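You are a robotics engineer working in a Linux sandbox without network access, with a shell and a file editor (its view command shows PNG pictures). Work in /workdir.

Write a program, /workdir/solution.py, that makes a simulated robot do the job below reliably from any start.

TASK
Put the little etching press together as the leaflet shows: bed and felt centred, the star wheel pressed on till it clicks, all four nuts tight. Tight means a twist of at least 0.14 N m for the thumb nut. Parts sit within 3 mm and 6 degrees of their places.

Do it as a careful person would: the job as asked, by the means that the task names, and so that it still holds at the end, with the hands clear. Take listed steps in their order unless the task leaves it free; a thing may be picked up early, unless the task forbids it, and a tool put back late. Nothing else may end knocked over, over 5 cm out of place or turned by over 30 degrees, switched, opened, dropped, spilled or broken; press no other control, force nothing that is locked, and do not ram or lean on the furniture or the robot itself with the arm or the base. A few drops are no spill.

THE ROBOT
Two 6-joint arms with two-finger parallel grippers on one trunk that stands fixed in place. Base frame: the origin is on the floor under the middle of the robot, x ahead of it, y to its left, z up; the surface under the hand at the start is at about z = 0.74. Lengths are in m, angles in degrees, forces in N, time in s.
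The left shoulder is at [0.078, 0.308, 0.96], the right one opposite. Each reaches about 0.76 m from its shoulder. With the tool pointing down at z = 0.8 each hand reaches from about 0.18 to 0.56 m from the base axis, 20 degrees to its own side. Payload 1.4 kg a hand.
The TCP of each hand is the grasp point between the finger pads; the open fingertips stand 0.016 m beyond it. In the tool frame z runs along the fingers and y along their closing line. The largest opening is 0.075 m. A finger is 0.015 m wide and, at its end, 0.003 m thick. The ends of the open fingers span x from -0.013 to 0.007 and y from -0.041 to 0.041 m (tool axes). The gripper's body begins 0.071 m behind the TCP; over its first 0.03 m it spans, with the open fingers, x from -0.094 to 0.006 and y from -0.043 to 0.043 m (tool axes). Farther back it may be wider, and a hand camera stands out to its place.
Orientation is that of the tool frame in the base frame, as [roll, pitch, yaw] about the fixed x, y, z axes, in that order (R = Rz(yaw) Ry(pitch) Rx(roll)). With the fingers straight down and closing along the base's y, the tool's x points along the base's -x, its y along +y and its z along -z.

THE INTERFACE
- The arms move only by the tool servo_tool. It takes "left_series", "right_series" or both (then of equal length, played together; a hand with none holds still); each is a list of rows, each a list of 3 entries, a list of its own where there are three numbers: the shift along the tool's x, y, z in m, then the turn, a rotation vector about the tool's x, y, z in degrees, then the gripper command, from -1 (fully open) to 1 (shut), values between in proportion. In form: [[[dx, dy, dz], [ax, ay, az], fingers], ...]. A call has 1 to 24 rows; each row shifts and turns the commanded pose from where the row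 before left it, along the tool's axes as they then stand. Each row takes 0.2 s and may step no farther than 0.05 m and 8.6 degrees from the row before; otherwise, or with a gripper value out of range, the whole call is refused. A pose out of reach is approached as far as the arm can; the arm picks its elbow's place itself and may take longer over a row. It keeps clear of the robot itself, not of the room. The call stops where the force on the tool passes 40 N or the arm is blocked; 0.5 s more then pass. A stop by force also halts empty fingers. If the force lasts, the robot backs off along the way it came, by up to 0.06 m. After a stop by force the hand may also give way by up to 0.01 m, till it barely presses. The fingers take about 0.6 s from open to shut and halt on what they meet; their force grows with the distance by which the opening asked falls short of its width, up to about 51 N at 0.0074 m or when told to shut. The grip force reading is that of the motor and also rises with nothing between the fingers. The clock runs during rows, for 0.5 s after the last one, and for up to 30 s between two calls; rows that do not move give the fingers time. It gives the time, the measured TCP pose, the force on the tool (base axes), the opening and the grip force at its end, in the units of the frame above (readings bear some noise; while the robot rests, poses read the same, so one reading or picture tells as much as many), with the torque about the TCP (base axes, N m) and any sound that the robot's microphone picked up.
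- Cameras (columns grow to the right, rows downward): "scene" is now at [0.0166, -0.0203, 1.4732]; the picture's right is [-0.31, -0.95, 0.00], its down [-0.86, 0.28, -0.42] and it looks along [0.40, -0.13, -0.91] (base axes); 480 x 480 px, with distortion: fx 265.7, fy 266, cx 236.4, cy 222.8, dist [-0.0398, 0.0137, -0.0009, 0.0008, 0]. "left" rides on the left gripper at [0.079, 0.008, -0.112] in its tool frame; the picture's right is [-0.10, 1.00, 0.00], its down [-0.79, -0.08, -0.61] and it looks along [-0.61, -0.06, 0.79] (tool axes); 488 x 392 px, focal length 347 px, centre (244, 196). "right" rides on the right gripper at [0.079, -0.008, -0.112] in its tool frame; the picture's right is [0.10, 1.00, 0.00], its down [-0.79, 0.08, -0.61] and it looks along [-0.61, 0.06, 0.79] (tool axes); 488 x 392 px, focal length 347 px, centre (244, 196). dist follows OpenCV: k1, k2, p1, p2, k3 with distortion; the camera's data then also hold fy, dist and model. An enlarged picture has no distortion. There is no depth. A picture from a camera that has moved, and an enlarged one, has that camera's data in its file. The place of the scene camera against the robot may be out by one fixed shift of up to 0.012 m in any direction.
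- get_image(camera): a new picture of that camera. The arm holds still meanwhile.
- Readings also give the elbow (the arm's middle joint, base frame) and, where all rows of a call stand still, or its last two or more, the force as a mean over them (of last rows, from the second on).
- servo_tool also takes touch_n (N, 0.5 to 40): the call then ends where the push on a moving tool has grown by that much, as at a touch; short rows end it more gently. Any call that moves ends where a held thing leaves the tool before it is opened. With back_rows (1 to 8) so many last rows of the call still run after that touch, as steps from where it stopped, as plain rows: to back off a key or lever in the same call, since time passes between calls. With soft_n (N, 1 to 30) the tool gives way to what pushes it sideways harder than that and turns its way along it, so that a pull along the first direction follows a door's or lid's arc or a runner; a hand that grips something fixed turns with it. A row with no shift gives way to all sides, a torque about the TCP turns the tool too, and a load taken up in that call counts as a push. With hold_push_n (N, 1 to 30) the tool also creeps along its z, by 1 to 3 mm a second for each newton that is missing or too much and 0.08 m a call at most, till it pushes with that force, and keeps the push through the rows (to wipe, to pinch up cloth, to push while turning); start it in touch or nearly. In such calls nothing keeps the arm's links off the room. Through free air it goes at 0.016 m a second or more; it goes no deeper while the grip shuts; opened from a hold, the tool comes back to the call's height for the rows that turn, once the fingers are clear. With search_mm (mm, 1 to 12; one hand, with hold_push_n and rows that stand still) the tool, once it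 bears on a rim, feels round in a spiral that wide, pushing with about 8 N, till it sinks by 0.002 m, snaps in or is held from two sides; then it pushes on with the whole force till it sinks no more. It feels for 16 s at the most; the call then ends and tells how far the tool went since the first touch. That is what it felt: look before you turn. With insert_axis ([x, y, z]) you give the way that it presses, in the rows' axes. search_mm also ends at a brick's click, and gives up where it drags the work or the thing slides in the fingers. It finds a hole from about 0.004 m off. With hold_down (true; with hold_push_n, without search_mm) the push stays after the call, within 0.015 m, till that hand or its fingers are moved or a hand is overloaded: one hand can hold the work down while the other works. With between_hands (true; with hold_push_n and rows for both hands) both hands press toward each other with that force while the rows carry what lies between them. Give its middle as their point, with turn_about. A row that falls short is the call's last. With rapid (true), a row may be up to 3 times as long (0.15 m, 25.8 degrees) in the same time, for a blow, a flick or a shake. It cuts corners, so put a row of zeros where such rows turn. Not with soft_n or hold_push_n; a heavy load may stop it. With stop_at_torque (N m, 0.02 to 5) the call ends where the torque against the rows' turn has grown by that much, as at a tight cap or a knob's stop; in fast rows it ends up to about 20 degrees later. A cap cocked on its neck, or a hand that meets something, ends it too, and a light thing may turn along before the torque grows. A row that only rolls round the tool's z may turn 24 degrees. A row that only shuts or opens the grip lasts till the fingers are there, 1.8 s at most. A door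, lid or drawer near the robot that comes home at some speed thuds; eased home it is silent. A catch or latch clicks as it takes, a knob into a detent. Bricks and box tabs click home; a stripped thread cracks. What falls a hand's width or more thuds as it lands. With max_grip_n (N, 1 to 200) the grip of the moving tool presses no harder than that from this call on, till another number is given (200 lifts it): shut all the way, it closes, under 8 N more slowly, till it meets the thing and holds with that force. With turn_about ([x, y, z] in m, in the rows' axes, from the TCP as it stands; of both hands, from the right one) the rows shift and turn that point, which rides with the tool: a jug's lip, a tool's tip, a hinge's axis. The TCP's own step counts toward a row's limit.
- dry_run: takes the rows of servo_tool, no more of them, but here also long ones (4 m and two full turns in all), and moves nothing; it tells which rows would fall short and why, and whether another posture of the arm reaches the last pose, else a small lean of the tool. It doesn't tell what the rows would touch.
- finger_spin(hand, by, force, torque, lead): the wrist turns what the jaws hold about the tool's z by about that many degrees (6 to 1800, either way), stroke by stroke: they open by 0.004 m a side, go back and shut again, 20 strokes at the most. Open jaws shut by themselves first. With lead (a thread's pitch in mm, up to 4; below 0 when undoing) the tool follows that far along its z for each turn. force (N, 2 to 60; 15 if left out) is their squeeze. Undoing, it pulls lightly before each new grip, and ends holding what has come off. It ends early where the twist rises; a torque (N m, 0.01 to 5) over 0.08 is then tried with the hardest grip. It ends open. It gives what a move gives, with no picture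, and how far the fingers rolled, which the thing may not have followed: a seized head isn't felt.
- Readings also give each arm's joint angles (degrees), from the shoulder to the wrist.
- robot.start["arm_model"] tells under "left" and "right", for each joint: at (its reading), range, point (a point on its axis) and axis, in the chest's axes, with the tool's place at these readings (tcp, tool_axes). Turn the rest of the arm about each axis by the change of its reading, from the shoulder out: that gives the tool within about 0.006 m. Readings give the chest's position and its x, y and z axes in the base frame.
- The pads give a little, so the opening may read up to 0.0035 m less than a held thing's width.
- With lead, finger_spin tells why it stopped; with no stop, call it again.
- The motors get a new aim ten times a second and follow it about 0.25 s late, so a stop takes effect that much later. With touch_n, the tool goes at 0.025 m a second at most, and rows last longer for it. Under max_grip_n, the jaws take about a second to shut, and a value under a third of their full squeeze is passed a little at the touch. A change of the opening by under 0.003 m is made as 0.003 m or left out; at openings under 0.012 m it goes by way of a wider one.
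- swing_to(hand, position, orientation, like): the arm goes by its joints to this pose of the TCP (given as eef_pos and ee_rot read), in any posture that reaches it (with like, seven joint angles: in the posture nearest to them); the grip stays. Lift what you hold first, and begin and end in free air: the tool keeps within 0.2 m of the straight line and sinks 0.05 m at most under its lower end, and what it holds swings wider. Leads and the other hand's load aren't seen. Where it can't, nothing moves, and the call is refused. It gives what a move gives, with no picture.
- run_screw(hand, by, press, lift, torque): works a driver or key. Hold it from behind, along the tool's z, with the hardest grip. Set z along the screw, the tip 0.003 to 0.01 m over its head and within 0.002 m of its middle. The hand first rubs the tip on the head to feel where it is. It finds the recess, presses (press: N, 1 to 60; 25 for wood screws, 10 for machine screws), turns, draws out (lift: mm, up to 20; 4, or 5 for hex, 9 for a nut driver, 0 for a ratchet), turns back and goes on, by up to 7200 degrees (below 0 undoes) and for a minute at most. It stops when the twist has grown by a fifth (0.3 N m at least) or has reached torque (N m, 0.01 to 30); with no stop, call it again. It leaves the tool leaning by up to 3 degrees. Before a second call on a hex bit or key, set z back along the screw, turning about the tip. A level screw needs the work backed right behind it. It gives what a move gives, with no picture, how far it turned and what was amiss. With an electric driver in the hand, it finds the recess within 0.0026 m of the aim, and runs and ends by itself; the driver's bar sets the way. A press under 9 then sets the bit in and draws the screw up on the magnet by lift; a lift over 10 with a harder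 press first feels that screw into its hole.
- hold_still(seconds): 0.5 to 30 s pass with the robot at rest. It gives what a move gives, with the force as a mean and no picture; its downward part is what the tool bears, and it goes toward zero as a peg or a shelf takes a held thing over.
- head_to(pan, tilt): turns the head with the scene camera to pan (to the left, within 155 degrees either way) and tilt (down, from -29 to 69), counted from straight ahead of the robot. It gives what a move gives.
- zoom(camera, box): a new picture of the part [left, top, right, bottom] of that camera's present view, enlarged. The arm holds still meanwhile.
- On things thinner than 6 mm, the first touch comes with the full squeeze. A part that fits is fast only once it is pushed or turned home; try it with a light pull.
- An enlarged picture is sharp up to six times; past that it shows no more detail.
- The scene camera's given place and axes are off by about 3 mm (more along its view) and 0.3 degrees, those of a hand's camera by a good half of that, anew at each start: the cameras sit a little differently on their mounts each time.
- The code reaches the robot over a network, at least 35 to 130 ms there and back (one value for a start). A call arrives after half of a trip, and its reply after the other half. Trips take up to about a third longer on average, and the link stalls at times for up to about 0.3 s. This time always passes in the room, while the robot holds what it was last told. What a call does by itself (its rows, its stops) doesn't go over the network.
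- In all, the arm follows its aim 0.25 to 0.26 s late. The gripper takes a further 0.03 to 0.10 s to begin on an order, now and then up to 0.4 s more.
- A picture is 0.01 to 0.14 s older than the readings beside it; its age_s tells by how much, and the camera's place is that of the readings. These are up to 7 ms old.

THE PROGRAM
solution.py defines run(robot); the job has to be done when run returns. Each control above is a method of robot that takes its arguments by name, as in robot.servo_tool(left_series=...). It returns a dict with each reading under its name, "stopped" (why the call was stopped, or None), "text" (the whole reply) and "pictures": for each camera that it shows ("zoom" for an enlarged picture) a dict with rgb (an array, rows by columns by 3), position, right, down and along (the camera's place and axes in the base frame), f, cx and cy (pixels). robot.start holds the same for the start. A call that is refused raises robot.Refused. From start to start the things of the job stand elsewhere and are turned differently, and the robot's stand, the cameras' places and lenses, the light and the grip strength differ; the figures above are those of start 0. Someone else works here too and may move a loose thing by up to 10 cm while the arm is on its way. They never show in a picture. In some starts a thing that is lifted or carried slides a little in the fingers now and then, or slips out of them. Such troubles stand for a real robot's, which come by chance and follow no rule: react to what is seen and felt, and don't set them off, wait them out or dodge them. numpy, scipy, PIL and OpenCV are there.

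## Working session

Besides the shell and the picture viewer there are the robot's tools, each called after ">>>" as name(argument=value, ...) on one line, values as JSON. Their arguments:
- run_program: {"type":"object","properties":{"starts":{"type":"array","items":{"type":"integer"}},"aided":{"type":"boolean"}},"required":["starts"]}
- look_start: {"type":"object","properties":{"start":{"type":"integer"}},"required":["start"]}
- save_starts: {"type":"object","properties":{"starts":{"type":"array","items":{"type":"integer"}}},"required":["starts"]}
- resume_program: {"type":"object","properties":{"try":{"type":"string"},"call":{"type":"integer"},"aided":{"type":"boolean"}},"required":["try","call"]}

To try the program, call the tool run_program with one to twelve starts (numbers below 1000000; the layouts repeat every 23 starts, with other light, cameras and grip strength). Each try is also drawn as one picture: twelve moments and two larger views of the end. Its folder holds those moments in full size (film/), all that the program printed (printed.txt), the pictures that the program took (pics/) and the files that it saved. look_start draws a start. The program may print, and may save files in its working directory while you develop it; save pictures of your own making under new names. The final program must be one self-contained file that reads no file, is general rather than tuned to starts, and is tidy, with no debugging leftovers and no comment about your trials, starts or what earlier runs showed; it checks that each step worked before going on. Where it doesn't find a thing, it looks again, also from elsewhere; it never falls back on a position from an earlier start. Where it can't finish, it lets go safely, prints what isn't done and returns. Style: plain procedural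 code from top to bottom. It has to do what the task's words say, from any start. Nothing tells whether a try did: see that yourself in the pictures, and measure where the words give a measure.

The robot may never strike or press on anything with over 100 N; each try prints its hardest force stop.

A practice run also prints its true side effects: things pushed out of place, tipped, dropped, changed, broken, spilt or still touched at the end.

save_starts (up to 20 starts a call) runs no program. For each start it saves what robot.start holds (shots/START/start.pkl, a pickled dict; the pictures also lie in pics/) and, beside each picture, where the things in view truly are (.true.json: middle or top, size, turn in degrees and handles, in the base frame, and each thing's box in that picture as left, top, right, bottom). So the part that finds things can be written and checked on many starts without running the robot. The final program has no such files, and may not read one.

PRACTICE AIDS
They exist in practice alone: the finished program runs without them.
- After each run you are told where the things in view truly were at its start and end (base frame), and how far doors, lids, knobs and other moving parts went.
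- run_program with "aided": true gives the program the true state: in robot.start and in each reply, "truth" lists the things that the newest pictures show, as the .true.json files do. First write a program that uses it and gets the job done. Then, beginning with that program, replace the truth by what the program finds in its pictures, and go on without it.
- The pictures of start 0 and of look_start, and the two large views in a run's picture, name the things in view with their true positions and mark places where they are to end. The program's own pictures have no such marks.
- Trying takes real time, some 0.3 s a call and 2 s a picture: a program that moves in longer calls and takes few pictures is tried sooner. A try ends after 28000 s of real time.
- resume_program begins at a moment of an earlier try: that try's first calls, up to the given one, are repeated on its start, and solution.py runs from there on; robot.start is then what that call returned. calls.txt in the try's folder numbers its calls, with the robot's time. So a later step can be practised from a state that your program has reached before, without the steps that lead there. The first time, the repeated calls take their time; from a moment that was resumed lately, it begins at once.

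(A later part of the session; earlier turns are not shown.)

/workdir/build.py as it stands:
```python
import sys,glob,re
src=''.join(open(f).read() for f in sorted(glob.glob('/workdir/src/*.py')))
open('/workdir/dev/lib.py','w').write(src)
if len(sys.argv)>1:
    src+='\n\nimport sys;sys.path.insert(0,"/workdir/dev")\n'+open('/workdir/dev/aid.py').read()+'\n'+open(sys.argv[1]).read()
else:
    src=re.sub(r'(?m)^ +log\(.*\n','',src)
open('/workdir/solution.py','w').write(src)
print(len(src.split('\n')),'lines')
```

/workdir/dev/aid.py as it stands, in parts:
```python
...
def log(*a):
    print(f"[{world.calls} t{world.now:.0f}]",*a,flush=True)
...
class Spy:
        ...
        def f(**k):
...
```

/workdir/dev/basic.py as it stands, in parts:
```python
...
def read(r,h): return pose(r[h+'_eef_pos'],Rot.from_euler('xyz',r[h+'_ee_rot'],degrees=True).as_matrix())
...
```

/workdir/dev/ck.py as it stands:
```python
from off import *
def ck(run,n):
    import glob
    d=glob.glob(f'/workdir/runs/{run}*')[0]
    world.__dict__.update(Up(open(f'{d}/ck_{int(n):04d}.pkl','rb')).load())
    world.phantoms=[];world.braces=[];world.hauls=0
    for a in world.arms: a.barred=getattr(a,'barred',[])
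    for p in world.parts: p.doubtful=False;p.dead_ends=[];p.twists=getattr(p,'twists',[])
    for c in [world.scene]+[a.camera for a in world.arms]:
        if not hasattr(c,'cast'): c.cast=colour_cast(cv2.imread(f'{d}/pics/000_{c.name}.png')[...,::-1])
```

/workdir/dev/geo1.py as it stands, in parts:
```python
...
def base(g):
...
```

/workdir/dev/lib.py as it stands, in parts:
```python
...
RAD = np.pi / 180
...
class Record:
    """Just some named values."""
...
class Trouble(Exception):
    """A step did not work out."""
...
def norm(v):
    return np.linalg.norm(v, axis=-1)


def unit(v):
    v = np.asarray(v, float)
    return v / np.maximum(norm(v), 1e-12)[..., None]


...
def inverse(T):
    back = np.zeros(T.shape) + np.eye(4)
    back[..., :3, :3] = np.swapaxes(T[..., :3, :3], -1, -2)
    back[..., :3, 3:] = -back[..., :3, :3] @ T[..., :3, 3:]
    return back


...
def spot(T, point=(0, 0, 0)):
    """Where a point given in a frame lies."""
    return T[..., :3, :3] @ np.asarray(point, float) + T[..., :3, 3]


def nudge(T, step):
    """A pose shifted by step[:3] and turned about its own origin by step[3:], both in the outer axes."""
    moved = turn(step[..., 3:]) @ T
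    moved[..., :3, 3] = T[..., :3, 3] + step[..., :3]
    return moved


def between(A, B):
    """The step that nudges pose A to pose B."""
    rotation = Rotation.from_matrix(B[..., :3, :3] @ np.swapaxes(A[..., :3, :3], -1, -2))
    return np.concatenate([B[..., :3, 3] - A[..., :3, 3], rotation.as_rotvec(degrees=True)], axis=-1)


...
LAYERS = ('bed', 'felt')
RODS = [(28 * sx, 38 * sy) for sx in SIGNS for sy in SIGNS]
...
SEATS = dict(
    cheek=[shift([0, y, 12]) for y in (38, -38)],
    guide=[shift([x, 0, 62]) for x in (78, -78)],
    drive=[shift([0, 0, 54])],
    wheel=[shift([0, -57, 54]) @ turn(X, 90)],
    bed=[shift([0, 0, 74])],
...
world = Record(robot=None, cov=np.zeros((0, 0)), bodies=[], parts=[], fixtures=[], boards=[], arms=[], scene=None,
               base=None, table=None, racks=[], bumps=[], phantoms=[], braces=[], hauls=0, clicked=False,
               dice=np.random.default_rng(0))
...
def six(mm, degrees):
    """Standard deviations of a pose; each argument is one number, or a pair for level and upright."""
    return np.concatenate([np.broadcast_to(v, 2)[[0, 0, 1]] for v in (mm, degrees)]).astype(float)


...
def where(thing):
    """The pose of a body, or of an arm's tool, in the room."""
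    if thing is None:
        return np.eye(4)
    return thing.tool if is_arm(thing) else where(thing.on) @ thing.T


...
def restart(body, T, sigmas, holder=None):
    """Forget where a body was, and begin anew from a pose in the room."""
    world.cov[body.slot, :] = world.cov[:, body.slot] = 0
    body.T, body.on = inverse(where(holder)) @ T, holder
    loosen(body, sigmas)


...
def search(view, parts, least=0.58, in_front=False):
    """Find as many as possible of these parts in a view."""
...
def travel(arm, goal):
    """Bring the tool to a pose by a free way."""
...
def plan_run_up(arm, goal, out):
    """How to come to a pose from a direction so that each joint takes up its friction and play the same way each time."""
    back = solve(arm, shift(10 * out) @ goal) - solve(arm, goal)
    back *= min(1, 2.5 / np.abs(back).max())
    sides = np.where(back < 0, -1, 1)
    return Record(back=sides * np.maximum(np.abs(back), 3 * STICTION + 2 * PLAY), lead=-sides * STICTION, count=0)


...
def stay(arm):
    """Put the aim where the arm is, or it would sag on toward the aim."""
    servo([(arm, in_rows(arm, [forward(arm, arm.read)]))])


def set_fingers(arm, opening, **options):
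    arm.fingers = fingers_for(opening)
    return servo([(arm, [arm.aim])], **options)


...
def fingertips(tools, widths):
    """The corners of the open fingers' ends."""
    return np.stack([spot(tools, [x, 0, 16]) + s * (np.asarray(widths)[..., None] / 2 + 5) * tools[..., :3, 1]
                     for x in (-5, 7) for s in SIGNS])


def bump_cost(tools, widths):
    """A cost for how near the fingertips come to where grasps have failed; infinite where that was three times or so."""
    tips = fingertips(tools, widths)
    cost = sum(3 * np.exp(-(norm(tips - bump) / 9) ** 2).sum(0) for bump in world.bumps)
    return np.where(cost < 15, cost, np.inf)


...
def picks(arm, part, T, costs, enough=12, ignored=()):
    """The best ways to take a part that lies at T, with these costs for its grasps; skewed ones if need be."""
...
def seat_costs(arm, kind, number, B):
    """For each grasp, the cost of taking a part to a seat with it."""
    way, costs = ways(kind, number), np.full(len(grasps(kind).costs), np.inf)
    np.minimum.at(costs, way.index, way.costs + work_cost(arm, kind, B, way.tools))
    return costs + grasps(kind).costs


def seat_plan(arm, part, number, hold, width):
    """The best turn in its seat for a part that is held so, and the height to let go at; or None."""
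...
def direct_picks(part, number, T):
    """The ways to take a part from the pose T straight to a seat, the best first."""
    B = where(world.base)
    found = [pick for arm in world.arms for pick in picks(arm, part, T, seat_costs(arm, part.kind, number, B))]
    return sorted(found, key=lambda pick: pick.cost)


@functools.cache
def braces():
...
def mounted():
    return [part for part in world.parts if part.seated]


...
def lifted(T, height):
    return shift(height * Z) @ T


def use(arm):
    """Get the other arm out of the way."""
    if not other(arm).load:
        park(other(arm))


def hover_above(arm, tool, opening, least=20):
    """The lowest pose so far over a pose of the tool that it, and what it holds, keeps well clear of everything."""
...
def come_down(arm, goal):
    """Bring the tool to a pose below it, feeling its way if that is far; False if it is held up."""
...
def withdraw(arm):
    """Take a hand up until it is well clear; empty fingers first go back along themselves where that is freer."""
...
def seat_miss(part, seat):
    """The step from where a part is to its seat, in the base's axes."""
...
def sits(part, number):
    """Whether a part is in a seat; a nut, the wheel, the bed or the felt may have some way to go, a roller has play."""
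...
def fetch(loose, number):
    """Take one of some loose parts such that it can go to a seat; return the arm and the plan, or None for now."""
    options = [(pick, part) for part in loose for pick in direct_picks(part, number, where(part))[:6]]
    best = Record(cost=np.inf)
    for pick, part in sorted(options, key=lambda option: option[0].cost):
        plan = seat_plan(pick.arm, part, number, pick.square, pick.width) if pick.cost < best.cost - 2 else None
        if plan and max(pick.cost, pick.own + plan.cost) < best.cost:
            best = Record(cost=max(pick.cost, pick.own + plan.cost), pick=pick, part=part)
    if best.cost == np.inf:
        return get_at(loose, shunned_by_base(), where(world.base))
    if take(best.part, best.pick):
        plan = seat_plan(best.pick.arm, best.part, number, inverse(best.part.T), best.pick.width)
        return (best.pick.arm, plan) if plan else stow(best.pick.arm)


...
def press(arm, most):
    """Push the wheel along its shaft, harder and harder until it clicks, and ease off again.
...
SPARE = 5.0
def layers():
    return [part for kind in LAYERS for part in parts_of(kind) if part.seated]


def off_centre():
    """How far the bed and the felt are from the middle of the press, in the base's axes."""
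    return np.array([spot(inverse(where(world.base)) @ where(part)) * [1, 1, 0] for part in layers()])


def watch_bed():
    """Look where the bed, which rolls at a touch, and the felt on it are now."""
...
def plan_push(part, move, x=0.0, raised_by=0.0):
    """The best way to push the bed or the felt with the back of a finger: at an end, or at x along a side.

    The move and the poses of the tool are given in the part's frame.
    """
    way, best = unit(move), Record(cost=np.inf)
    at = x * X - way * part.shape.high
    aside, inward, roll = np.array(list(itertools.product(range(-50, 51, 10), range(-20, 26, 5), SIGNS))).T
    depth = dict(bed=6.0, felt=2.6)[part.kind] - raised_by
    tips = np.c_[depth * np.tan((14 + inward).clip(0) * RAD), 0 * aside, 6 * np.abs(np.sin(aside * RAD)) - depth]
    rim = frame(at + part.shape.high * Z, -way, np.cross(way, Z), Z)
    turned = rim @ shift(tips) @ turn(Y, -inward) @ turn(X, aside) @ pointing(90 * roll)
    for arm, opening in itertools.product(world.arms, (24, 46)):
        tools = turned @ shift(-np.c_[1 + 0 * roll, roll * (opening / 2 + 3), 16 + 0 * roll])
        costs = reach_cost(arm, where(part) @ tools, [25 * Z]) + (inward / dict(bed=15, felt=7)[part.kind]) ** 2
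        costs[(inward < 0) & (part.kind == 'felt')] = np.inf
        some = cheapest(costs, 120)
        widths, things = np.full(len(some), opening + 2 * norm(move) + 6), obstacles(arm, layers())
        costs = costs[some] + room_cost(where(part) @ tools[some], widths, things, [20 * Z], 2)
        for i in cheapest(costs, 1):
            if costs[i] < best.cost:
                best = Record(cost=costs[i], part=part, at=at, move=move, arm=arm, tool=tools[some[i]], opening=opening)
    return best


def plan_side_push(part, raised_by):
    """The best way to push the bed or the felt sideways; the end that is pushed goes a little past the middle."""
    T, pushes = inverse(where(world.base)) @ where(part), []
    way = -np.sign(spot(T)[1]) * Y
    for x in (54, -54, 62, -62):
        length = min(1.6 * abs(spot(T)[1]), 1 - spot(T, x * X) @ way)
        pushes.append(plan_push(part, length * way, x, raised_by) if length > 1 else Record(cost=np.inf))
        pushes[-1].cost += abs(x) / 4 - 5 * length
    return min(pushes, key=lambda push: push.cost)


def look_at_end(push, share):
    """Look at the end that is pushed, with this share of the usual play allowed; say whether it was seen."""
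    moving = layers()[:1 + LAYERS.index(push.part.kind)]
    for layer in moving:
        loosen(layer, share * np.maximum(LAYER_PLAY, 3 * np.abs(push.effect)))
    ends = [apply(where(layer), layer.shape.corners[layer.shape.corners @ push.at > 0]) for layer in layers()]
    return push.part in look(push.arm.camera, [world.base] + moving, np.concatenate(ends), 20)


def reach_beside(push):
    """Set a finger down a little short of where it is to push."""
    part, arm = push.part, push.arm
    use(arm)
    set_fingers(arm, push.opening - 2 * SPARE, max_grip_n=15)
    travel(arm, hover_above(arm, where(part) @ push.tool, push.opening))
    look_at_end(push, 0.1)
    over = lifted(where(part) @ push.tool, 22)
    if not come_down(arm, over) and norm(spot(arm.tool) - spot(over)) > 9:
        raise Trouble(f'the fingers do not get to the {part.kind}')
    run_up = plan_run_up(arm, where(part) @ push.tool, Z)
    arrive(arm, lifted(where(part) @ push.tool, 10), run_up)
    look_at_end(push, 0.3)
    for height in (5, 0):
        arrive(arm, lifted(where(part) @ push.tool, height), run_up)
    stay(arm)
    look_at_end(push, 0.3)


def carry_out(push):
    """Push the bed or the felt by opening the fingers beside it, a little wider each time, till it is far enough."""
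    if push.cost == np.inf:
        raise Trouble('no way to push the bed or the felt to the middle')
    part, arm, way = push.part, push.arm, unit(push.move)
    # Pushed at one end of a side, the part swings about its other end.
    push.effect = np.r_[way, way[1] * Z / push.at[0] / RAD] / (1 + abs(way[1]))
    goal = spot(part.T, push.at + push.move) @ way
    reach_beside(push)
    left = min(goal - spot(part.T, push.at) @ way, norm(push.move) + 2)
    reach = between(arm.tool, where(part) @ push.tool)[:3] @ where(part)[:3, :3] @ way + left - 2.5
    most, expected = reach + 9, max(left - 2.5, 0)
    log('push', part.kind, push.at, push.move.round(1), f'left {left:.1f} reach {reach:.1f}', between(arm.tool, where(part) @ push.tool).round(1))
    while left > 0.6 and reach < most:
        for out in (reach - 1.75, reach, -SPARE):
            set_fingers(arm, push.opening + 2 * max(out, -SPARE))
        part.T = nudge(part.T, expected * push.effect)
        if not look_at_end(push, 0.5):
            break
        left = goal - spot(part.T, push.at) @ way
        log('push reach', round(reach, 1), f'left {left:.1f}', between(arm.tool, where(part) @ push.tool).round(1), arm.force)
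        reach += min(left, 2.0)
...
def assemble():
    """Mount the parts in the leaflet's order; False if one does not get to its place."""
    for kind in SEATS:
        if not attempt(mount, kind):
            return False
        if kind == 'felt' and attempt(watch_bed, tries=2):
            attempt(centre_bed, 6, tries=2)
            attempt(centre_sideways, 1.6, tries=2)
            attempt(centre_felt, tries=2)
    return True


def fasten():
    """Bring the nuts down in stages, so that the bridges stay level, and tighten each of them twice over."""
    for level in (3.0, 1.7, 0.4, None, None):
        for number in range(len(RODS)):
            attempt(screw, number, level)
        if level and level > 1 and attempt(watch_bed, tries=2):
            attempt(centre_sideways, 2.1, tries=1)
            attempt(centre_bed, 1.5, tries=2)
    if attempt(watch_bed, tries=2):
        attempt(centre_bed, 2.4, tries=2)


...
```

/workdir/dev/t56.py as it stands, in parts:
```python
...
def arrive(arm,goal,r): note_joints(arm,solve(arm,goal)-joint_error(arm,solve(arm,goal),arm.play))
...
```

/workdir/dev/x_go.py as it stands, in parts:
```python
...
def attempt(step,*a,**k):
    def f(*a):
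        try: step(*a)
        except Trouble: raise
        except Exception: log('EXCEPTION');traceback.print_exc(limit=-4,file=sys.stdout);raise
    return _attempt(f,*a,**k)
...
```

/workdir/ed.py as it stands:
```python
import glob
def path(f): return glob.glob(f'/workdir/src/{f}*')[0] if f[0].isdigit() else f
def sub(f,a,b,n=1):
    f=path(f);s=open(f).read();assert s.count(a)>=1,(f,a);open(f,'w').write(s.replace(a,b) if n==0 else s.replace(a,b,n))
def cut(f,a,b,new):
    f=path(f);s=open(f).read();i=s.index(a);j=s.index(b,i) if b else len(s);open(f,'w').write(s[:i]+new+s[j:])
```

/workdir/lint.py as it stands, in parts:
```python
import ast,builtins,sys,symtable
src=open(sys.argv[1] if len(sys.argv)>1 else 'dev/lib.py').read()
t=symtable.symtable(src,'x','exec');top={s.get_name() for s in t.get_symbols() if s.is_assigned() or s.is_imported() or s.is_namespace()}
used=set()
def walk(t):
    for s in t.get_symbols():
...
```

```bash
cd /workdir; cat > dev/t61.py <<'E'
from rb import *
import glob
for d in sorted(glob.glob('/workdir/runs/04[79]_*')):
    run=d.split('/')[-1]
    cks=sorted(int(f[-8:-4]) for f in glob.glob(d+'/ck_*.pkl'))
    out=[]
    for c in cks:
        try: ck(run,c)
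        except Exception as e: continue
        bad=[(p.kind,p.number,seat_miss(p,SEATS[p.kind][p.number]).round(1).tolist()) for p in mounted() if p.kind not in LAYERS and not sits(p,p.number)]
        if bad: out.append((c,bad))
    print(run,len(cks),len(out))
    for o in out[:2]+out[-1:]: print('   ',o)
E
cd dev; python3 t61.py; grep -n "direct_picks" ../src/* | cut -c1-150; sed -n '/^def arrive/,/^def [a-z]*(/p' ../src/60*
```

```text
047_start46 39 25
    (797, [('drive', 0, [-1.6, -2.0, 3.0, 1.7, 0.0, 2.1])])
    (830, [('drive', 0, [-1.5, -2.1, 2.9, 1.6, 0.0, 2.0])])
    (1946, [('drive', 0, [-1.4, 0.2, 2.2, 3.2, 0.0, 2.7]), ('wheel', 0, [-0.8, -0.2, 2.2, 0.1, 0.0, 0.1])])
047_start47 41 23
    (903, [('drive', 0, [0.0, -2.1, -2.5, -0.9, 0.0, 1.1])])
    (940, [('drive', 0, [0.0, -1.9, -2.6, -1.0, 0.0, 1.1])])
    (1708, [('drive', 0, [-0.0, -1.7, -2.6, -1.1, 0.0, 1.4])])
047_start53 41 26
    (1014, [('drive', 0, [2.5, -2.5, -4.7, -0.7, 0.0, -0.5]), ('wheel', 0, [-2.5, 0.1, 0.9, -0.0, 0.0, -0.0])])
    (1057, [('drive', 0, [3.6, -2.5, -6.2, -0.9, 0.0, -0.9]), ('wheel', 0, [-3.0, 0.0, 0.9, -0.0, 0.0, -0.0])])
    (1758, [('drive', 0, [3.1, -1.7, -5.4, -1.4, 0.0, -0.8]), ('wheel', 0, [-2.7, 0.1, 0.9, -0.1, 0.0, -0.0])])
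047_start56 44 0
047_start57 45 3
    (1216, [('bridge', 0, [-0.1, -0.3, 3.8, -0.7, -3.9, -0.4])])
    (1269, [('bridge', 0, [-0.1, -0.4, 3.5, -0.7, -3.8, -0.3])])
    (1322, [('bridge', 0, [-0.3, -0.4, 2.7, -0.5, -4.4, -0.8])])
047_start59 42 0
049_start41 80 0
049_start45 44 0
049_start50 42 0
049_start51 38 0
049_start54 41 23
    (856, [('bridge', 1, [0.6, 0.6, 0.3, 8.8, -4.5, 0.6])])
    (931, [('bridge', 1, [3.2, -1.0, -4.5, 8.4, -5.2, 0.5])])
    (1863, [('bridge', 1, [4.6, -2.1, -8.0, 10.2, -2.0, 0.1])])
049_start63 41 0
../src/70_grasp.py:239:def direct_picks(part, number, T):
../src/85_seat.py:241:    options = [(pick, part) for part in loose for pick in direct_picks(part, number, where(part))[:6]]
def arrive(arm, goal, run_up):
    """Back off and come to a pose, learning how far the joints trail their aims; return by how many mm it is missed."""
    joints = solve(arm, goal) + run_up.back * np.array([1, 1, 0.7, 0.45, 0.25, 0.1, 0, 0])[:, None]
    readings = joints - joint_error(arm, joints, -np.sign(run_up.back))
    stopped = servo([(arm, in_rows(arm, forward(arm, readings + run_up.lead)))])
    if stopped and 'passed its limit' in stopped:
        raise Trouble(f'the {arm.name} hand has met something')
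    run_up.count += 1
    aimed = solve(arm, arm.aim)
    arm.aim = forward(arm, aimed - (aimed - arm.read - run_up.lead) / min(run_up.count, 2))
    return norm(between(arm.tool, goal)[:2])


def relax(arm):
```

```bash
cd /workdir; python3 - <<'E'
import glob,re
for d in sorted(glob.glob('runs/049_*')):
    L=open(d+'/printed.txt').read().split('\n')
    for i,l in enumerate(L):
        if re.search(r'\] push (bed|felt)',l) or 'fingers do not get to' in l and 'TROUBLE' in l or 'met something' in l and 'TROUBLE' in l:
            j=i
            while j>0 and ' centre [' not in L[j] and not ('TROUBLE' in L[j] and j<i): j-=1
            print(d[-7:],l[:44],'|',' '.join((('A' if 'arrive [' in m else 's')+str([round(float(x)) for x in re.search(r'\[([^\]]*)\]',m[m.index(']')+1:]).group(1).split()[:3]]).replace(' ','')+(('F%.0f'%sum(float(x)**2 for x in re.search(r'F \[([^\]]*)\]',m).group(1).split())**.5) if ' F [' in m else '')) for m in L[j:i] if 'arrive [' in m or 'slide ' in m and 'miss' in m))
E
sed -n '/^def slide/,/^def plan_run_up/p' src/60*
```

```text
start41 [1398 t2384] push bed [ 54. -28.   0.] [0.   | s[0,0,0]F6 s[-2,1,-1]F1 s[0,0,3]F4 A[1,-2,3] A[-1,1,1] A[-1,1,1]
start41 [1429 t2440] push felt [54. 27.  0.] [-0.  - | s[1,-1,1]F1 s[0,0,0]F2 A[2,-2,1] A[0,1,1] A[-1,0,0]
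start41 [1481 t2526] push felt [54. 27.  0.] [-0.  - | s[0,-1,2]F1 s[0,0,2]F5 s[1,0,-4]F2 s[-2,1,0]F6 A[1,-1,3] A[-1,0,-1] A[0,1,0]
start41 [2202 t3959] push bed [-100.    0.    0.] [2 | s[-1,0,3]F2 A[-3,-3,4] A[0,1,-1] A[1,1,0]
start41 [2234 t4015] push bed [-100.    0.    0.] [1 | s[-2,1,1]F4 A[-1,-1,2] A[2,0,0] A[0,0,0]
start45 [489 t905] TROUBLE the fingers do not get to | s[-2,2,1]F5 s[-1,0,-1]F4 s[6,-1,-31]F4
start45 [506 t941] push bed [-54.  28.   0.] [-0.  - | s[-2,1,2]F3 s[2,0,1]F4 s[-2,3,0]F3 s[1,-3,0]F2 s[1,-2,0]F4 A[5,-1,-2] A[9,0,0] A[10,-1,-1]
start45 [534 t998] push felt [-70.   0.   0.] [2. 0. | s[-3,-2,1]F5 A[1,-1,1] A[0,1,0] A[0,1,0]
start45 [558 t1048] push felt [70.  0.  0.] [-2. -0. | s[-4,-2,0]F7 A[-2,1,3] A[0,0,0] A[1,1,1]
start50 [489 t903] push felt [70.  0.  0.] [-2.7 -0. | s[-3,0,0]F6 A[0,1,2] A[0,-1,0] A[0,0,1]
start50 [529 t970] push felt [70.  0.  0.] [-2.8 -0. | s[-2,-3,-1]F6 A[0,-1,1] A[2,0,0] A[1,0,0]
start50 [577 t1048] push felt [70.  0.  0.] [-2.1 -0 | s[-2,0,-1]F6 A[1,-1,2] A[0,-1,-2] A[0,0,-4]
start50 [1212 t2287] push bed [-54.  28.   0.] [-0.  | s[4,-1,5]F6 A[1,1,0] A[0,0,0] A[0,0,1]
start50 [1250 t2351] push felt [-54. -27.  -0.] [0.  | s[0,0,-1]F2 s[3,1,-1]F1 s[0,0,1]F4 A[2,0,3] A[0,1,0] A[0,1,0]
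start50 [1290 t2415] push bed [-100.    0.    0.] [4 | s[0,-1,0]F5 A[2,0,2] A[-1,2,0] A[1,0,2]
start50 [1539 t2887] TROUBLE the right hand has met  | s[-3,-3,-2]F6 s[0,0,0]F2 s[4,6,-2]F6 s[4,5,-1]F13 A[4,5,-8]
start51 [388 t718] push felt [-70.   0.   0.] [2. 0. | s[0,-3,2]F3 A[-1,1,1] A[0,0,0] A[0,1,1]
start51 [999 t2017] push bed [-100.    0.    0.] [1. | s[0,0,2]F2 A[1,-1,2] A[0,0,0] A[1,0,0]
start54 [514 t944] push felt [-70.   0.   0.] [1.6 0 | s[0,-1,5]F1 A[-1,0,1] A[0,-1,0] A[0,0,0]
start54 [1270 t2420] push bed [-54.  28.   0.] [-0.  | s[-3,-2,-1]F2 A[-2,-2,4] A[0,0,0] A[0,-1,-1]
start54 [1302 t2480] push bed [-100.    0.    0.] [5 | s[0,1,0]F3 A[-1,-1,2] A[2,-1,1] A[0,0,0]
start63 [1167 t2218] push bed [-100.    0.    0.] [1 | s[-2,1,1]F4 A[0,3,1] A[0,0,0] A[0,0,1]
def slide(arm, goal, step=10.0, **options):
    """Move the tool straight to a pose, by so many mm a row; say if it was stopped."""
    poses = line_of(arm, goal, step)
    return servo([(arm, poses + poses[-1:])], **options)


def feel_toward(arm, goal, step, push=11):
    """Move the tool straight toward a pose until it bears on something; say whether it does."""
    way = unit(spot(goal) - spot(arm.tool))
    stopped = slide(arm, goal, step, touch_n=push)
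    lag = (spot(goal) - spot(arm.tool)) @ way
    if lag > 5 and not stopped:
        servo([(arm, in_rows(arm, [shift((2 - lag) * way) @ arm.aim]))])
    return lag > (3 if stopped else 5)


def follow(arm, tools, lead=None, **options):
    """Let the fingers obey, then take the tool through poses, with the present or a given lead of the aim."""
    lead = between(forward(arm, arm.read), arm.aim) if lead is None else lead
    poses = in_rows(arm, nudge(aims_for(arm, solve(arm, tools)), lead))
    return servo([(arm, [arm.aim] + poses + poses[-1:])], **options)


def creep(arm, stops):
    """Take the tool slowly through nearby poses, with each joint's aim ahead of it by its friction."""
    tools = []
    for A, B in zip([arm.tool] + stops, stops):
        count = int(max(norm(between(A, B)[:3]) / 2, norm(between(A, B)[3:]) / 1.5)) + 1
        tools += [*nudge(A, between(A, B) * np.arange(1, count + 1)[:, None] / count), B]
    joints, aims = solve(arm, np.array([arm.tool] + tools)), []
    lead = np.clip(solve(arm, arm.aim) - arm.read, -STICTION, STICTION)
    for before, u in zip(joints, joints[1:]):
        lead = np.clip(lead + 4 * (u - before), -STICTION, STICTION)
        aims.append(u - joint_error(arm, u, lead / STICTION) + lead)
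    return servo([(arm, in_rows(arm, forward(arm, np.array(aims))))])


def steer(arm, goal, within=0.8, tries=2):
    """Make small moves until the tool is at a pose, as far as the joint readings can tell."""
    for _ in range(tries):
        miss = between(arm.tool, goal)
        if norm(miss[:3]) < within and norm(miss[3:]) < 2 * within:
            break
        slide(arm, goal)


def plan_run_up(arm, goal, out):
```

```bash
cd /workdir; cat > /tmp/e1.py <<'E'
from ed import *
cut('88','def plan_side_push','def look_at_end','''def plan_side_push(part, off, raised_by):
    """The best way to push the bed or the felt back sideways by off; the end that is pushed goes a little farther."""
    along, way, pushes = (inverse(where(world.base)) @ where(part))[:3, 0], -np.sign(off) * Y, []
    for x in (54, -54, 62, -62):
        length = min(1.6 * abs(off), 1 + abs(off) - x * along @ way)
        pushes.append(plan_push(part, length * way, x, raised_by) if length > 1 else Record(cost=np.inf))
        pushes[-1].cost += abs(x) / 4 - 5 * length
    return min(pushes, key=lambda push: push.cost)


''')
sub('88','''        costs[(inward < 0) & (part.kind == 'felt')] = np.inf
''','''        costs[(inward < 0) & (part.kind == 'felt')] = np.inf
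        costs += bump_cost(where(part) @ tools, opening).clip(max=15)
''')
cut('88','def reach_beside',None,'''def reach_beside(push):
    """Set a finger down a little short of where it is to push; False if the hand is held up on its way."""
    part, arm = push.part, push.arm
    use(arm)
    set_fingers(arm, push.opening - 2 * SPARE, max_grip_n=15)
    travel(arm, hover_above(arm, where(part) @ push.tool, push.opening))
    look_at_end(push, 0.1)
    over = lifted(where(part) @ push.tool, 22)
    if not come_down(arm, over) and norm(spot(arm.tool) - spot(over)) > 9:
        return False
    run_up, over = plan_run_up(arm, where(part) @ push.tool, Z), lifted(where(part) @ push.tool, 10)
    arrive(arm, over, run_up)
    if norm(spot(arm.tool) - spot(over)) > 8.5:
        return False
    look_at_end(push, 0.3)
    for height in (5, 0):
        arrive(arm, lifted(where(part) @ push.tool, height), run_up)
    stay(arm)
    look_at_end(push, 0.3)
    return True


def progress(push):
    """How far along its way the pushed point is, both on what the part lies on and on the base."""
    poses = np.array([push.part.T, inverse(where(world.base)) @ where(push.part)])
    return spot(poses, push.at) @ unit(push.move)


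def carry_out(push):
    """Push the bed or the felt by opening the fingers beside it, a little wider each time, till it is far enough."""
    if push.cost == np.inf:
        raise Trouble('no way to push the bed or the felt to the middle')
    part, arm, way = push.part, push.arm, unit(push.move)
    # Pushed at one end of a side, the part swings about its other end.
    push.effect = np.r_[way, way[1] * Z / push.at[0] / RAD] / (1 + abs(way[1]))
    goal = progress(push) + norm(push.move)
    if not reach_beside(push):
        world.bumps += list(fingertips(where(part) @ push.tool, push.opening).reshape(2, 2, 3).mean(0))
        withdraw(arm)
        raise Trouble(f'the fingers do not get to the {part.kind}')
    left = min((goal - progress(push))[0], norm(push.move) + 2)
    goal = progress(push) + left
    reach = between(arm.tool, where(part) @ push.tool)[:3] @ where(part)[:3, :3] @ way + left - 2.5
    most, expected = reach + 9, max(left - 2.5, 0)
    log('push', part.kind, push.at, push.move.round(1), f'left {left:.1f} reach {reach:.1f}', between(arm.tool, where(part) @ push.tool).round(1))
    while left > 0.6 and reach < most:
        for out in (reach - 1.75, reach, -SPARE):
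            set_fingers(arm, push.opening + 2 * max(out, -SPARE))
        part.T = nudge(part.T, expected * push.effect)
        if not look_at_end(push, 0.5):
            break
        left = (goal - progress(push)).min()
        log('push reach', round(reach, 1), f'left {left:.1f}', (goal - progress(push)).round(1), between(arm.tool, where(part) @ push.tool).round(1), arm.force)
        reach += min(left, 2.0)
        expected = min(left, 2.0) / 2
    withdraw(arm)
    watch_bed()


def centre_felt(within):
    """Push the free felt along the bed till it is so near to its middle: higher if the bed goes too, lower if none does."""
    felt, raised_by = layers()[1], 0
    for _ in range(3):
        before = off_centre()
        if abs(spot(felt.T)[0]) > within:
            carry_out(plan_push(felt, -spot(felt.T)[0].clip(-8, 8) * X, 0, raised_by))
            moved = np.abs(off_centre() - before)[:, 0]
            raised_by += 0.8 * (moved[0] > 1.2) - 0.8 * (moved.max() < 0.7)


def centre_each_sideways(within):
    """Push the bed and then the free felt sideways, unless they are so near to the middle of the press."""
    for (i, part), raised_by in itertools.product(enumerate(layers()), (0, -0.8)):
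        if abs(off_centre()[i, 1]) > within:
            carry_out(plan_side_push(part, off_centre()[i, 1], raised_by))


def best_roll():
    """The move along the press that brings the bed and the felt nearest to the middle, and how far off it leaves them."""
    moves = np.arange(-10, 10.1, 0.1)[:, None] * X
    worst = norm(off_centre() + moves[:, None]).max(1)
    return moves[worst.argmin()], worst.min()


def centre_both_sideways(within):
    """Push the bed and the felt, which cling together under the roller, sideways if rolling leaves them farther off."""
    for raised_by in (0, -0.8):
        aside = off_centre()[:, 1]
        if abs(aside.mean()) > 0.7 and np.hypot(np.ptp(off_centre()[:, 0]) / 3, np.abs(aside).max()) > within:
            carry_out(plan_side_push(layers()[np.abs(aside).argmax()], aside.mean(), raised_by))


def centre_bed(within):
    """Unless the bed and the felt are so near to the middle of the press, push the bed along until they are."""
    moves = np.arange(-10, 10.1, 0.1)[:, None] * X
    for _ in range(3):
        worst = norm(off_centre() + moves[:, None]).max(1)
        if norm(off_centre()).max() > max(within, worst.min() + 0.5):
            carry_out(plan_push(layers()[0], moves[worst.argmin()]))
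''')
cut('88','def best_roll','def centre_both_sideways','')
sub('88','''    """Push the bed and the felt, which cling together under the roller, sideways if rolling leaves them farther off."""''','''    """Under the roller the bed and the felt cling together: push them sideways, unless rolling can bring them so near."""''')
sub('90','''            attempt(centre_sideways, 1.6, tries=2)
            attempt(centre_felt, tries=2)
''','''            attempt(centre_felt, 1.8, tries=2)
            attempt(centre_each_sideways, 1.6, tries=2)
            attempt(centre_felt, 2.8, tries=1)
''')
cut('90','def fasten','def run','''def centre_both(along, aside):
    """Look at the bed and the felt under the roller, and push them till they are so near to the middle."""
    if attempt(watch_bed, tries=2):
        for wider in (0, 0.4):
            attempt(centre_both_sideways, aside + wider, tries=2)
            attempt(centre_bed, along + 2 * wider, tries=2)


def fasten():
    """Bring the nuts down in stages, so that the bridges stay level, and tighten each of them twice over."""
    for level in (3.0, 1.7, 0.4, None, None):
        for number in range(len(RODS)):
            attempt(screw, number, level)
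        if level and level > 1:
            centre_both(1.5, 2.1)
    centre_both(2.4, 2.7)


''')
sub('85','''    options = [(pick, part) for part in loose for pick in direct_picks(part, number, where(part))[:6]]
    best = Record(cost=np.inf)
    for pick, part in sorted(options, key=lambda option: option[0].cost):
        plan = seat_plan(pick.arm, part, number, pick.square, pick.width) if pick.cost < best.cost - 2 else None
        if plan and max(pick.cost, pick.own + plan.cost) < best.cost:
            best = Record(cost=max(pick.cost, pick.own + plan.cost), pick=pick, part=part)
''','''    best = Record(cost=np.inf)
    for enough in (12, 60):
        options = [(pick, part) for part in loose for pick in direct_picks(part, number, enough)]
        for pick, part in sorted(options, key=lambda option: option[0].cost):
            plan = seat_plan(pick.arm, part, number, pick.square, pick.width) if pick.cost < best.cost - 2 else None
            if plan and max(pick.cost, pick.own + plan.cost) < best.cost:
                best = Record(cost=max(pick.cost, pick.own + plan.cost), pick=pick, part=part)
        if best.cost < np.inf or not options:
            break
''')
sub('70','''def direct_picks(part, number, T):
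    """The ways to take a part from the pose T straight to a seat, the best first."""
    B = where(world.base)
    found = [pick for arm in world.arms for pick in picks(arm, part, T, seat_costs(arm, part.kind, number, B))]
''','''def direct_picks(part, number, enough):
    """About so many ways for each arm to take a part straight to a seat, the best first."""
    B, T = where(world.base), where(part)
    found = [pick for arm in world.arms for pick in picks(arm, part, T, seat_costs(arm, part.kind, number, B), enough)]
''')
sub('85','''    B = where(world.base)
    if world.base not in seen and''','''    B = where(world.base)
    for bridge in near:
        if bridge.kind == 'bridge' and not sits(bridge, bridge.number):
            # It cannot have left its rods, so other edges have been taken for its own.
            restart(bridge, B @ SEATS['bridge'][bridge.number], six(0.7, 1.5), world.base)
    if world.base not in seen and''')
E
python3 /tmp/e1.py && python3 build.py dev/x_go.py && python3 lint.py | grep -v "unused local\|shadow"; grep -n "^def spot" -A6 src/10*; grep -n "^def bump_cost" -A6 src/70*; cat dev/t56.py; grep -rn "direct_picks\|centre_sideways\|centre_felt\|reach_beside\|plan_side_push" dev/*.py | cut -c1-160; cat dev/aid.py | head -120
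```

```text
3747 lines
undefined log in press
undefined log in start_thread
undefined log in turn_nut
undefined log in watch_bed
undefined log in carry_out
unused {'run'}
long [(3158, 204), (3297, 160), (3459, 146), (3467, 160)]
77:def spot(T, point=(0, 0, 0)):
78-    """Where a point given in a frame lies."""
79-    return T[..., :3, :3] @ np.asarray(point, float) + T[..., :3, 3]
80-
81-
82-def nudge(T, step):
83-    """A pose shifted by step[:3] and turned about its own origin by step[3:], both in the outer axes."""
108:def bump_cost(tools, widths):
109-    """A cost for how near the fingertips come to where grasps have failed; infinite where that was three times or so."""
110-    tips = fingertips(tools, widths)
111-    cost = sum(3 * np.exp(-(norm(tips - bump) / 9) ** 2).sum(0) for bump in world.bumps)
112-    return np.where(cost < 15, cost, np.inf)
113-
114-
from rb import *
import lib
lib.log=lambda *a:print(*a)
d=glob.glob('/workdir/runs/047_start57*')[0]
cks=sorted(int(f[-8:-4]) for f in glob.glob(d+'/ck_*.pkl'))
ck('047_start57',cks[-1])
class R:
    def __getattr__(s,n): raise Exception('robot '+n)
# dry logic test of carry_out with the motions stubbed
for n in ('use','travel','stay','withdraw','watch_bed'): setattr(lib,n,lambda *a,**k:None)
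lib.set_fingers=lambda arm,o,**k:print('  fingers',round(o,1))
lib.come_down=lambda arm,g:True
def arrive(arm,goal,r): note_joints(arm,solve(arm,goal)-joint_error(arm,solve(arm,goal),arm.play))
lib.arrive=arrive
lib.look=lambda cam,parts,*a:parts
print(off_centre())
lib.carry_out(plan_push(layers()[0],4*X))
lib.carry_out(plan_side_push(layers()[1],0))
dev/lib.py:2078:def direct_picks(part, number, enough):
dev/lib.py:3045:        options = [(pick, part) for part in loose for pick in direct_picks(part, number, enough)]
dev/lib.py:3396:def plan_side_push(part, off, raised_by):
dev/lib.py:3415:def reach_beside(push):
dev/lib.py:3451:    if not reach_beside(push):
dev/lib.py:3474:def centre_felt(within):
dev/lib.py:3489:            carry_out(plan_side_push(part, off_centre()[i, 1], raised_by))
dev/lib.py:3497:            carry_out(plan_side_push(layers()[np.abs(aside).argmax()], aside.mean(), raised_by))
dev/lib.py:3556:            attempt(centre_felt, 1.8, tries=2)
dev/lib.py:3558:            attempt(centre_felt, 2.8, tries=1)
dev/plan.py:51:        c=sorted([(c,p) for p in loose for c in direct_picks(p,n,where(p))[:4]],key=lambda x:x[0].cost);p=loose[0];q=None
dev/solution_034.py:1845:def direct_picks(part, number, T):
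dev/solution_034.py:2614:    options = [(pick, part) for part in loose for pick in direct_picks(part, number, where(part))[:4]]
dev/solution_035.py:1927:def direct_picks(part, number, T):
dev/solution_035.py:2714:    options = [(pick, part) for part in loose for pick in direct_picks(part, number, where(part))[:6]]
dev/solution_038.py:1935:def direct_picks(part, number, T):
dev/solution_038.py:2755:    options = [(pick, part) for part in loose for pick in direct_picks(part, number, where(part))[:6]]
dev/solution_039.py:1979:def direct_picks(part, number, T):
dev/solution_039.py:2854:    options = [(pick, part) for part in loose for pick in direct_picks(part, number, where(part))[:6]]
dev/t11.py:17:    print(stop,P6(where(g)),'take',take_costs(g,where(g)[None]),'direct',[(c.arm.name,round(c.cost),P6(c.hold),seat_plan(c.arm,g,n,c.square,c.widt
dev/t2.py:20:        d=direct_picks(p,open_seats(k)[0],p.T);print('   direct',[round(c.cost) for c in d[:3]])
dev/t33.py:27:        if direct_picks(part,open_seats(kind)[0],where(part)): out.append('DIRECT');break
dev/t40.py:15:                p=plan_side_push(part)
dev/t41.py:6:    ps=direct_picks(nut,open_seats('nut')[0],where(nut))
dev/t56.py:18:lib.carry_out(plan_side_push(layers()[1],0))
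dev/t60.py:8:ps=direct_picks(part,0,where(part))
dev/t7.py:6:t=time.time();c=direct_picks(felt,0,where(felt));print(time.time()-t,[(p.arm.name,round(p.cost,1),P6(p.hold).tolist()) for p in c[:3]])
dev/t7.py:11:    pk=direct_picks(part,num,where(part))[0];plan=seat_plan(pk.arm,part,num,pk.square,pk.width);a=pk.arm
dev/t9.py:7:    print('guide',P6(where(g)), [round(c.cost) for c in direct_picks(g,0,where(g))[:3]])
dev/x_push.py:42:    attempt(centre_felt,tries=1);save('felt1')
dev/x_push.py:44:    attempt(centre_felt,tries=1);save('felt2')
import pickle,time,os,sys
np.set_printoptions(precision=2,suppress=True,linewidth=200)
NAMES={'press base':'base','side cheek':'cheek','guide roller':'guide','long drive roller':'drive','star wheel':'wheel','press bed':'bed','press felt':'felt','black top roller':'top','pressure block':'block','bridge bar':'bridge','thumb nut':'nut'}
def draw(view,shape,T,things=(),k=1.0,img=None,col=(255,0,255)):
    if img is None: img=cv2.resize(view.rgb,None,fx=k,fy=k,interpolation=cv2.INTER_CUBIC)
    for u,v in edge_samples(shape,T,view,where(view.camera),things).uv*k-0.5: cv2.circle(img,(int(u*16),int(v*16)),8,col,-1,cv2.LINE_AA,4)
    return img
def sheet(ims,f,cols=2):
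    h=max(i.shape[0] for i in ims);w=max(i.shape[1] for i in ims);M=np.zeros((h*((len(ims)+cols-1)//cols),w*cols,3),np.uint8)
    for k,i in enumerate(ims): M[k//cols*h:k//cols*h+i.shape[0],k%cols*w:k%cols*w+i.shape[1]]=i
    cv2.imwrite(f,M[...,::-1])

# ---- development logging
world.shots=[];world.calls=0
def log(*a):
    print(f"[{world.calls} t{world.now:.0f}]",*a,flush=True)
world.now=0;world.truth={}
class Spy:
    def __init__(s,r): s.r=r;s.start=r.start;s.Refused=r.Refused
    def __getattr__(s,n):
        def f(**k):
            if world.calls>3300: print('CAP');sys.stdout.flush();raise SystemExit
            r=getattr(s.r,n)(**k);world.calls+=1;world.now=r.get('time',world.now)
            for t in r.get('truth') or []: world.truth[t['name'],t.get('id',tuple(np.round(t['centre'],2)))]=t
            if r.get('truth'): world.newest=r['truth']
            if r.get('stopped'): log('  STOP',n,r['stopped'].split('; the commanded')[0].replace('the force on the tool changed by as much as was asked','touch'))
            keys=('right joints allow','left joints allow','time:','left_','right_','chest','head pan','stopped')
            extra=[l for l in r['text'].split('\n') if l.strip() and not l.startswith(keys)]
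            if n!='zoom' and extra: log('  TEXT',n,' | '.join(extra)[:400])
            return r
        return f
def snap(view,name,parts=None,k=None):
    img=None;k=k or 1.0
    img=cv2.resize(view.rgb,None,fx=k,fy=k,interpolation=cv2.INTER_CUBIC)
    for p in parts or [p for p in world.parts if p.found]:
        if (apply(inverse(where(view.camera))@where(p),p.shape.corners)[:,2]>20).all(): draw(view,p.shape,where(p),screens(p,view),k,img)
    cv2.putText(img,name,(4,16),0,.55,(255,255,0),2)
    cv2.imwrite(f'v_{world.calls:04d}_{name.replace(" ","_")}.jpg',img[...,::-1],[1,88])
def off_truth(p):
    c=spot(where(p),(p.shape.low+p.shape.high)/2);ts=[t for t in getattr(world,'newest',[]) if NAMES.get(t['name'])==p.kind]
    if not ts: return ''
    return min((c-np.array(t['centre'])*1000 for t in ts),key=norm).round(1)
if 'sight' in globals() and __name__!='off' and 'lib' not in sys.modules:
    _sight=sight
    def sight(part,view,*a,**k):
        before=where(part);ok=_sight(part,view,*a,**k);f=part.last
        log('   see',view.camera.name,part.kind,ok,f'{f.score:.2f} n{f.amount:.0f}',f's{f.surprise:.1f} {f.step.round(1)}' if f.score else '',off_truth(part))
        return ok
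    _zoom=zoom
    def zoom(*a,**k):
        world.view=_zoom(*a,**k);return world.view
    _look=look
    def look(camera,parts,*a,**k):
        r=_look(camera,parts,*a,**k);snap(world.view,camera.name+' '+parts[-1].kind,parts);return r
    _slide=slide
    def slide(arm,goal,*a,**k):
        r=_slide(arm,goal,*a,**k);log('   slide',arm.name,'miss',between(arm.tool,goal).round(1),'F',arm.force);return r

class Pk(pickle.Pickler):
    def persistent_id(s,o):
        if o is Record: return 'R'
        if isinstance(o,Spy): return 'robot'
        if o is getattr(world,'view',0) or o is getattr(world,'overview',0): return 'none'
        for k,v in SHAPES.items():
            if o is v: return k
    def reducer_override(s,o):
        if isinstance(o,Record): return (Record,(),o.__dict__)
        return NotImplemented
class Up(pickle.Unpickler):
    def persistent_load(s,k): return Record if k=='R' else None if k in('robot','none') else SHAPES[k]
def save(name=''):
    with open(f'ck_{world.calls:04d}.pkl','wb') as f: Pk(f).dump(world.__dict__)
    log('checkpoint',name)
def restore(robot):
    if not os.path.exists('/workdir/dev/resume.txt') or robot.start['time']==0: return False
    t,n=open('/workdir/dev/resume.txt').read().split()
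    world.__dict__.update(Up(open(f'/workdir/runs/{t}/ck_{int(n):04d}.pkl','rb')).load());world.robot=Spy(robot);world.calls0=world.calls
    world.braces=[]
    for p in world.parts: p.dead_ends=[]
    log('restored',robot.start['time']);return True
def traced(name,show=None):
    f=globals()[name]
    def g(*a,**k):
        t0=time.process_time();r=f(*a,**k)
        log(name,show(r,*a,**k) if show else r,f'cpu{time.process_time()-t0:.0f}' if time.process_time()-t0>3 else '');return r
    globals()[name]=g
def P6(T): return between(np.eye(4),T).round(0)
if 'sight' in globals() and __name__!='off' and 'lib' not in sys.modules:
    traced('better_stances',lambda r,*k:f'{[P6(T)[[0,1,5]] for T in r[:2]]}')
    traced('grip',lambda r,p,c:f'{p.kind} {c.arm.name} {r} cost {c.cost:.1f} open {c.arm.opening:.1f} hold {P6(c.hold)} lean {angle_between(c.arm.tool[:3,2],-Z):.0f}')
    traced('lower',lambda r,a,p,*k:f'{r} drop {p.drop} miss {seat_miss(a.load,p.seat).round(1)}')
    traced('enter',lambda r,a,p,s,side:f'{r} side {side} miss {seat_miss(a.load,p.seat).round(1)}');traced('creep',lambda r,a,s:f'{r} {between(a.tool,s[-1]).round(1)} F {a.force}');traced('follow_load',lambda r,p,v,l:f'{p.kind} {P6(p.T)}')
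    traced('line_up',lambda r,a,s,*h:f'miss {seat_miss(a.load,s).round(1)}')
    traced('together',lambda r,A,H,p,*k:f'n {len(p)} {r} '+str([(between(a.tool,p[-1]@h).round(1),a.force) for a,h in zip(A,H)]))
    traced('haul',lambda r,c,p:f'miss {between(where(world.base),p[-1]).round(1)}')
    traced('put_down',lambda r,a,T:f'{P6(T)}')
    traced('release',lambda r,a,p:f'{p.number} '+str([(q.kind,seat_miss(q,SEATS[q.kind][q.number]).round(1)) for q in mounted() if q is world.latest]));traced('seek_base',lambda r,v,*a:f'{r} {P6(world.base.T)}');traced('go_to_see',lambda r,a,p:f'{r} {a.name} {p.kind}');traced('next_brace',lambda r,a,p:f'{r is not None and P6(r)}')
    _fb=follow_base
    def follow_base(*a):
        r=_fb(*a)
        if r: log('follow_base',a[1:],P6(world.base.T))
        return r
    _lg=let_go
    def let_go(a,*k): world.latest=a.load;_lg(a,*k)
    traced('draw_nearer',lambda r,p,*k:f'{r} {p.kind} {P6(where(p))}');traced('set_aside',lambda r,p,*k:f'{r} {p.kind} {P6(where(p))}');traced('register',lambda r,p,v,f:f'{p.kind} q{f.quality:.2f} {P6(where(p))}');traced('push_in',lambda r,a,*k,**kk:f'{r and r[:60]} {k} F {a.force} T {a.torque} miss {seat_miss(a.load,world.seat_now).round(1)}')
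    traced('measure',lambda r,p,s,c:(setattr(world,'seat_now',s),f'{r} {p.kind} miss {seat_miss(p,s).round(1)} in hand {P6(p.T) if is_arm(p.on) else ""}')[1])
    traced('arrive',lambda r,a,g,u:f'{between(a.tool,g).round(1)}');traced('hold_down',lambda r,a,s:f'{r} F {a.force}')
    _nr=note_reply;world.wrench=[]
    def note_reply(reply):
        r=_nr(reply)
        world.wrench.append((world.calls,bool(reply['stopped']),[(solve(a,a.aim),a.read.copy(),a.force,a.torque) for a in world.arms]))
        return r
```

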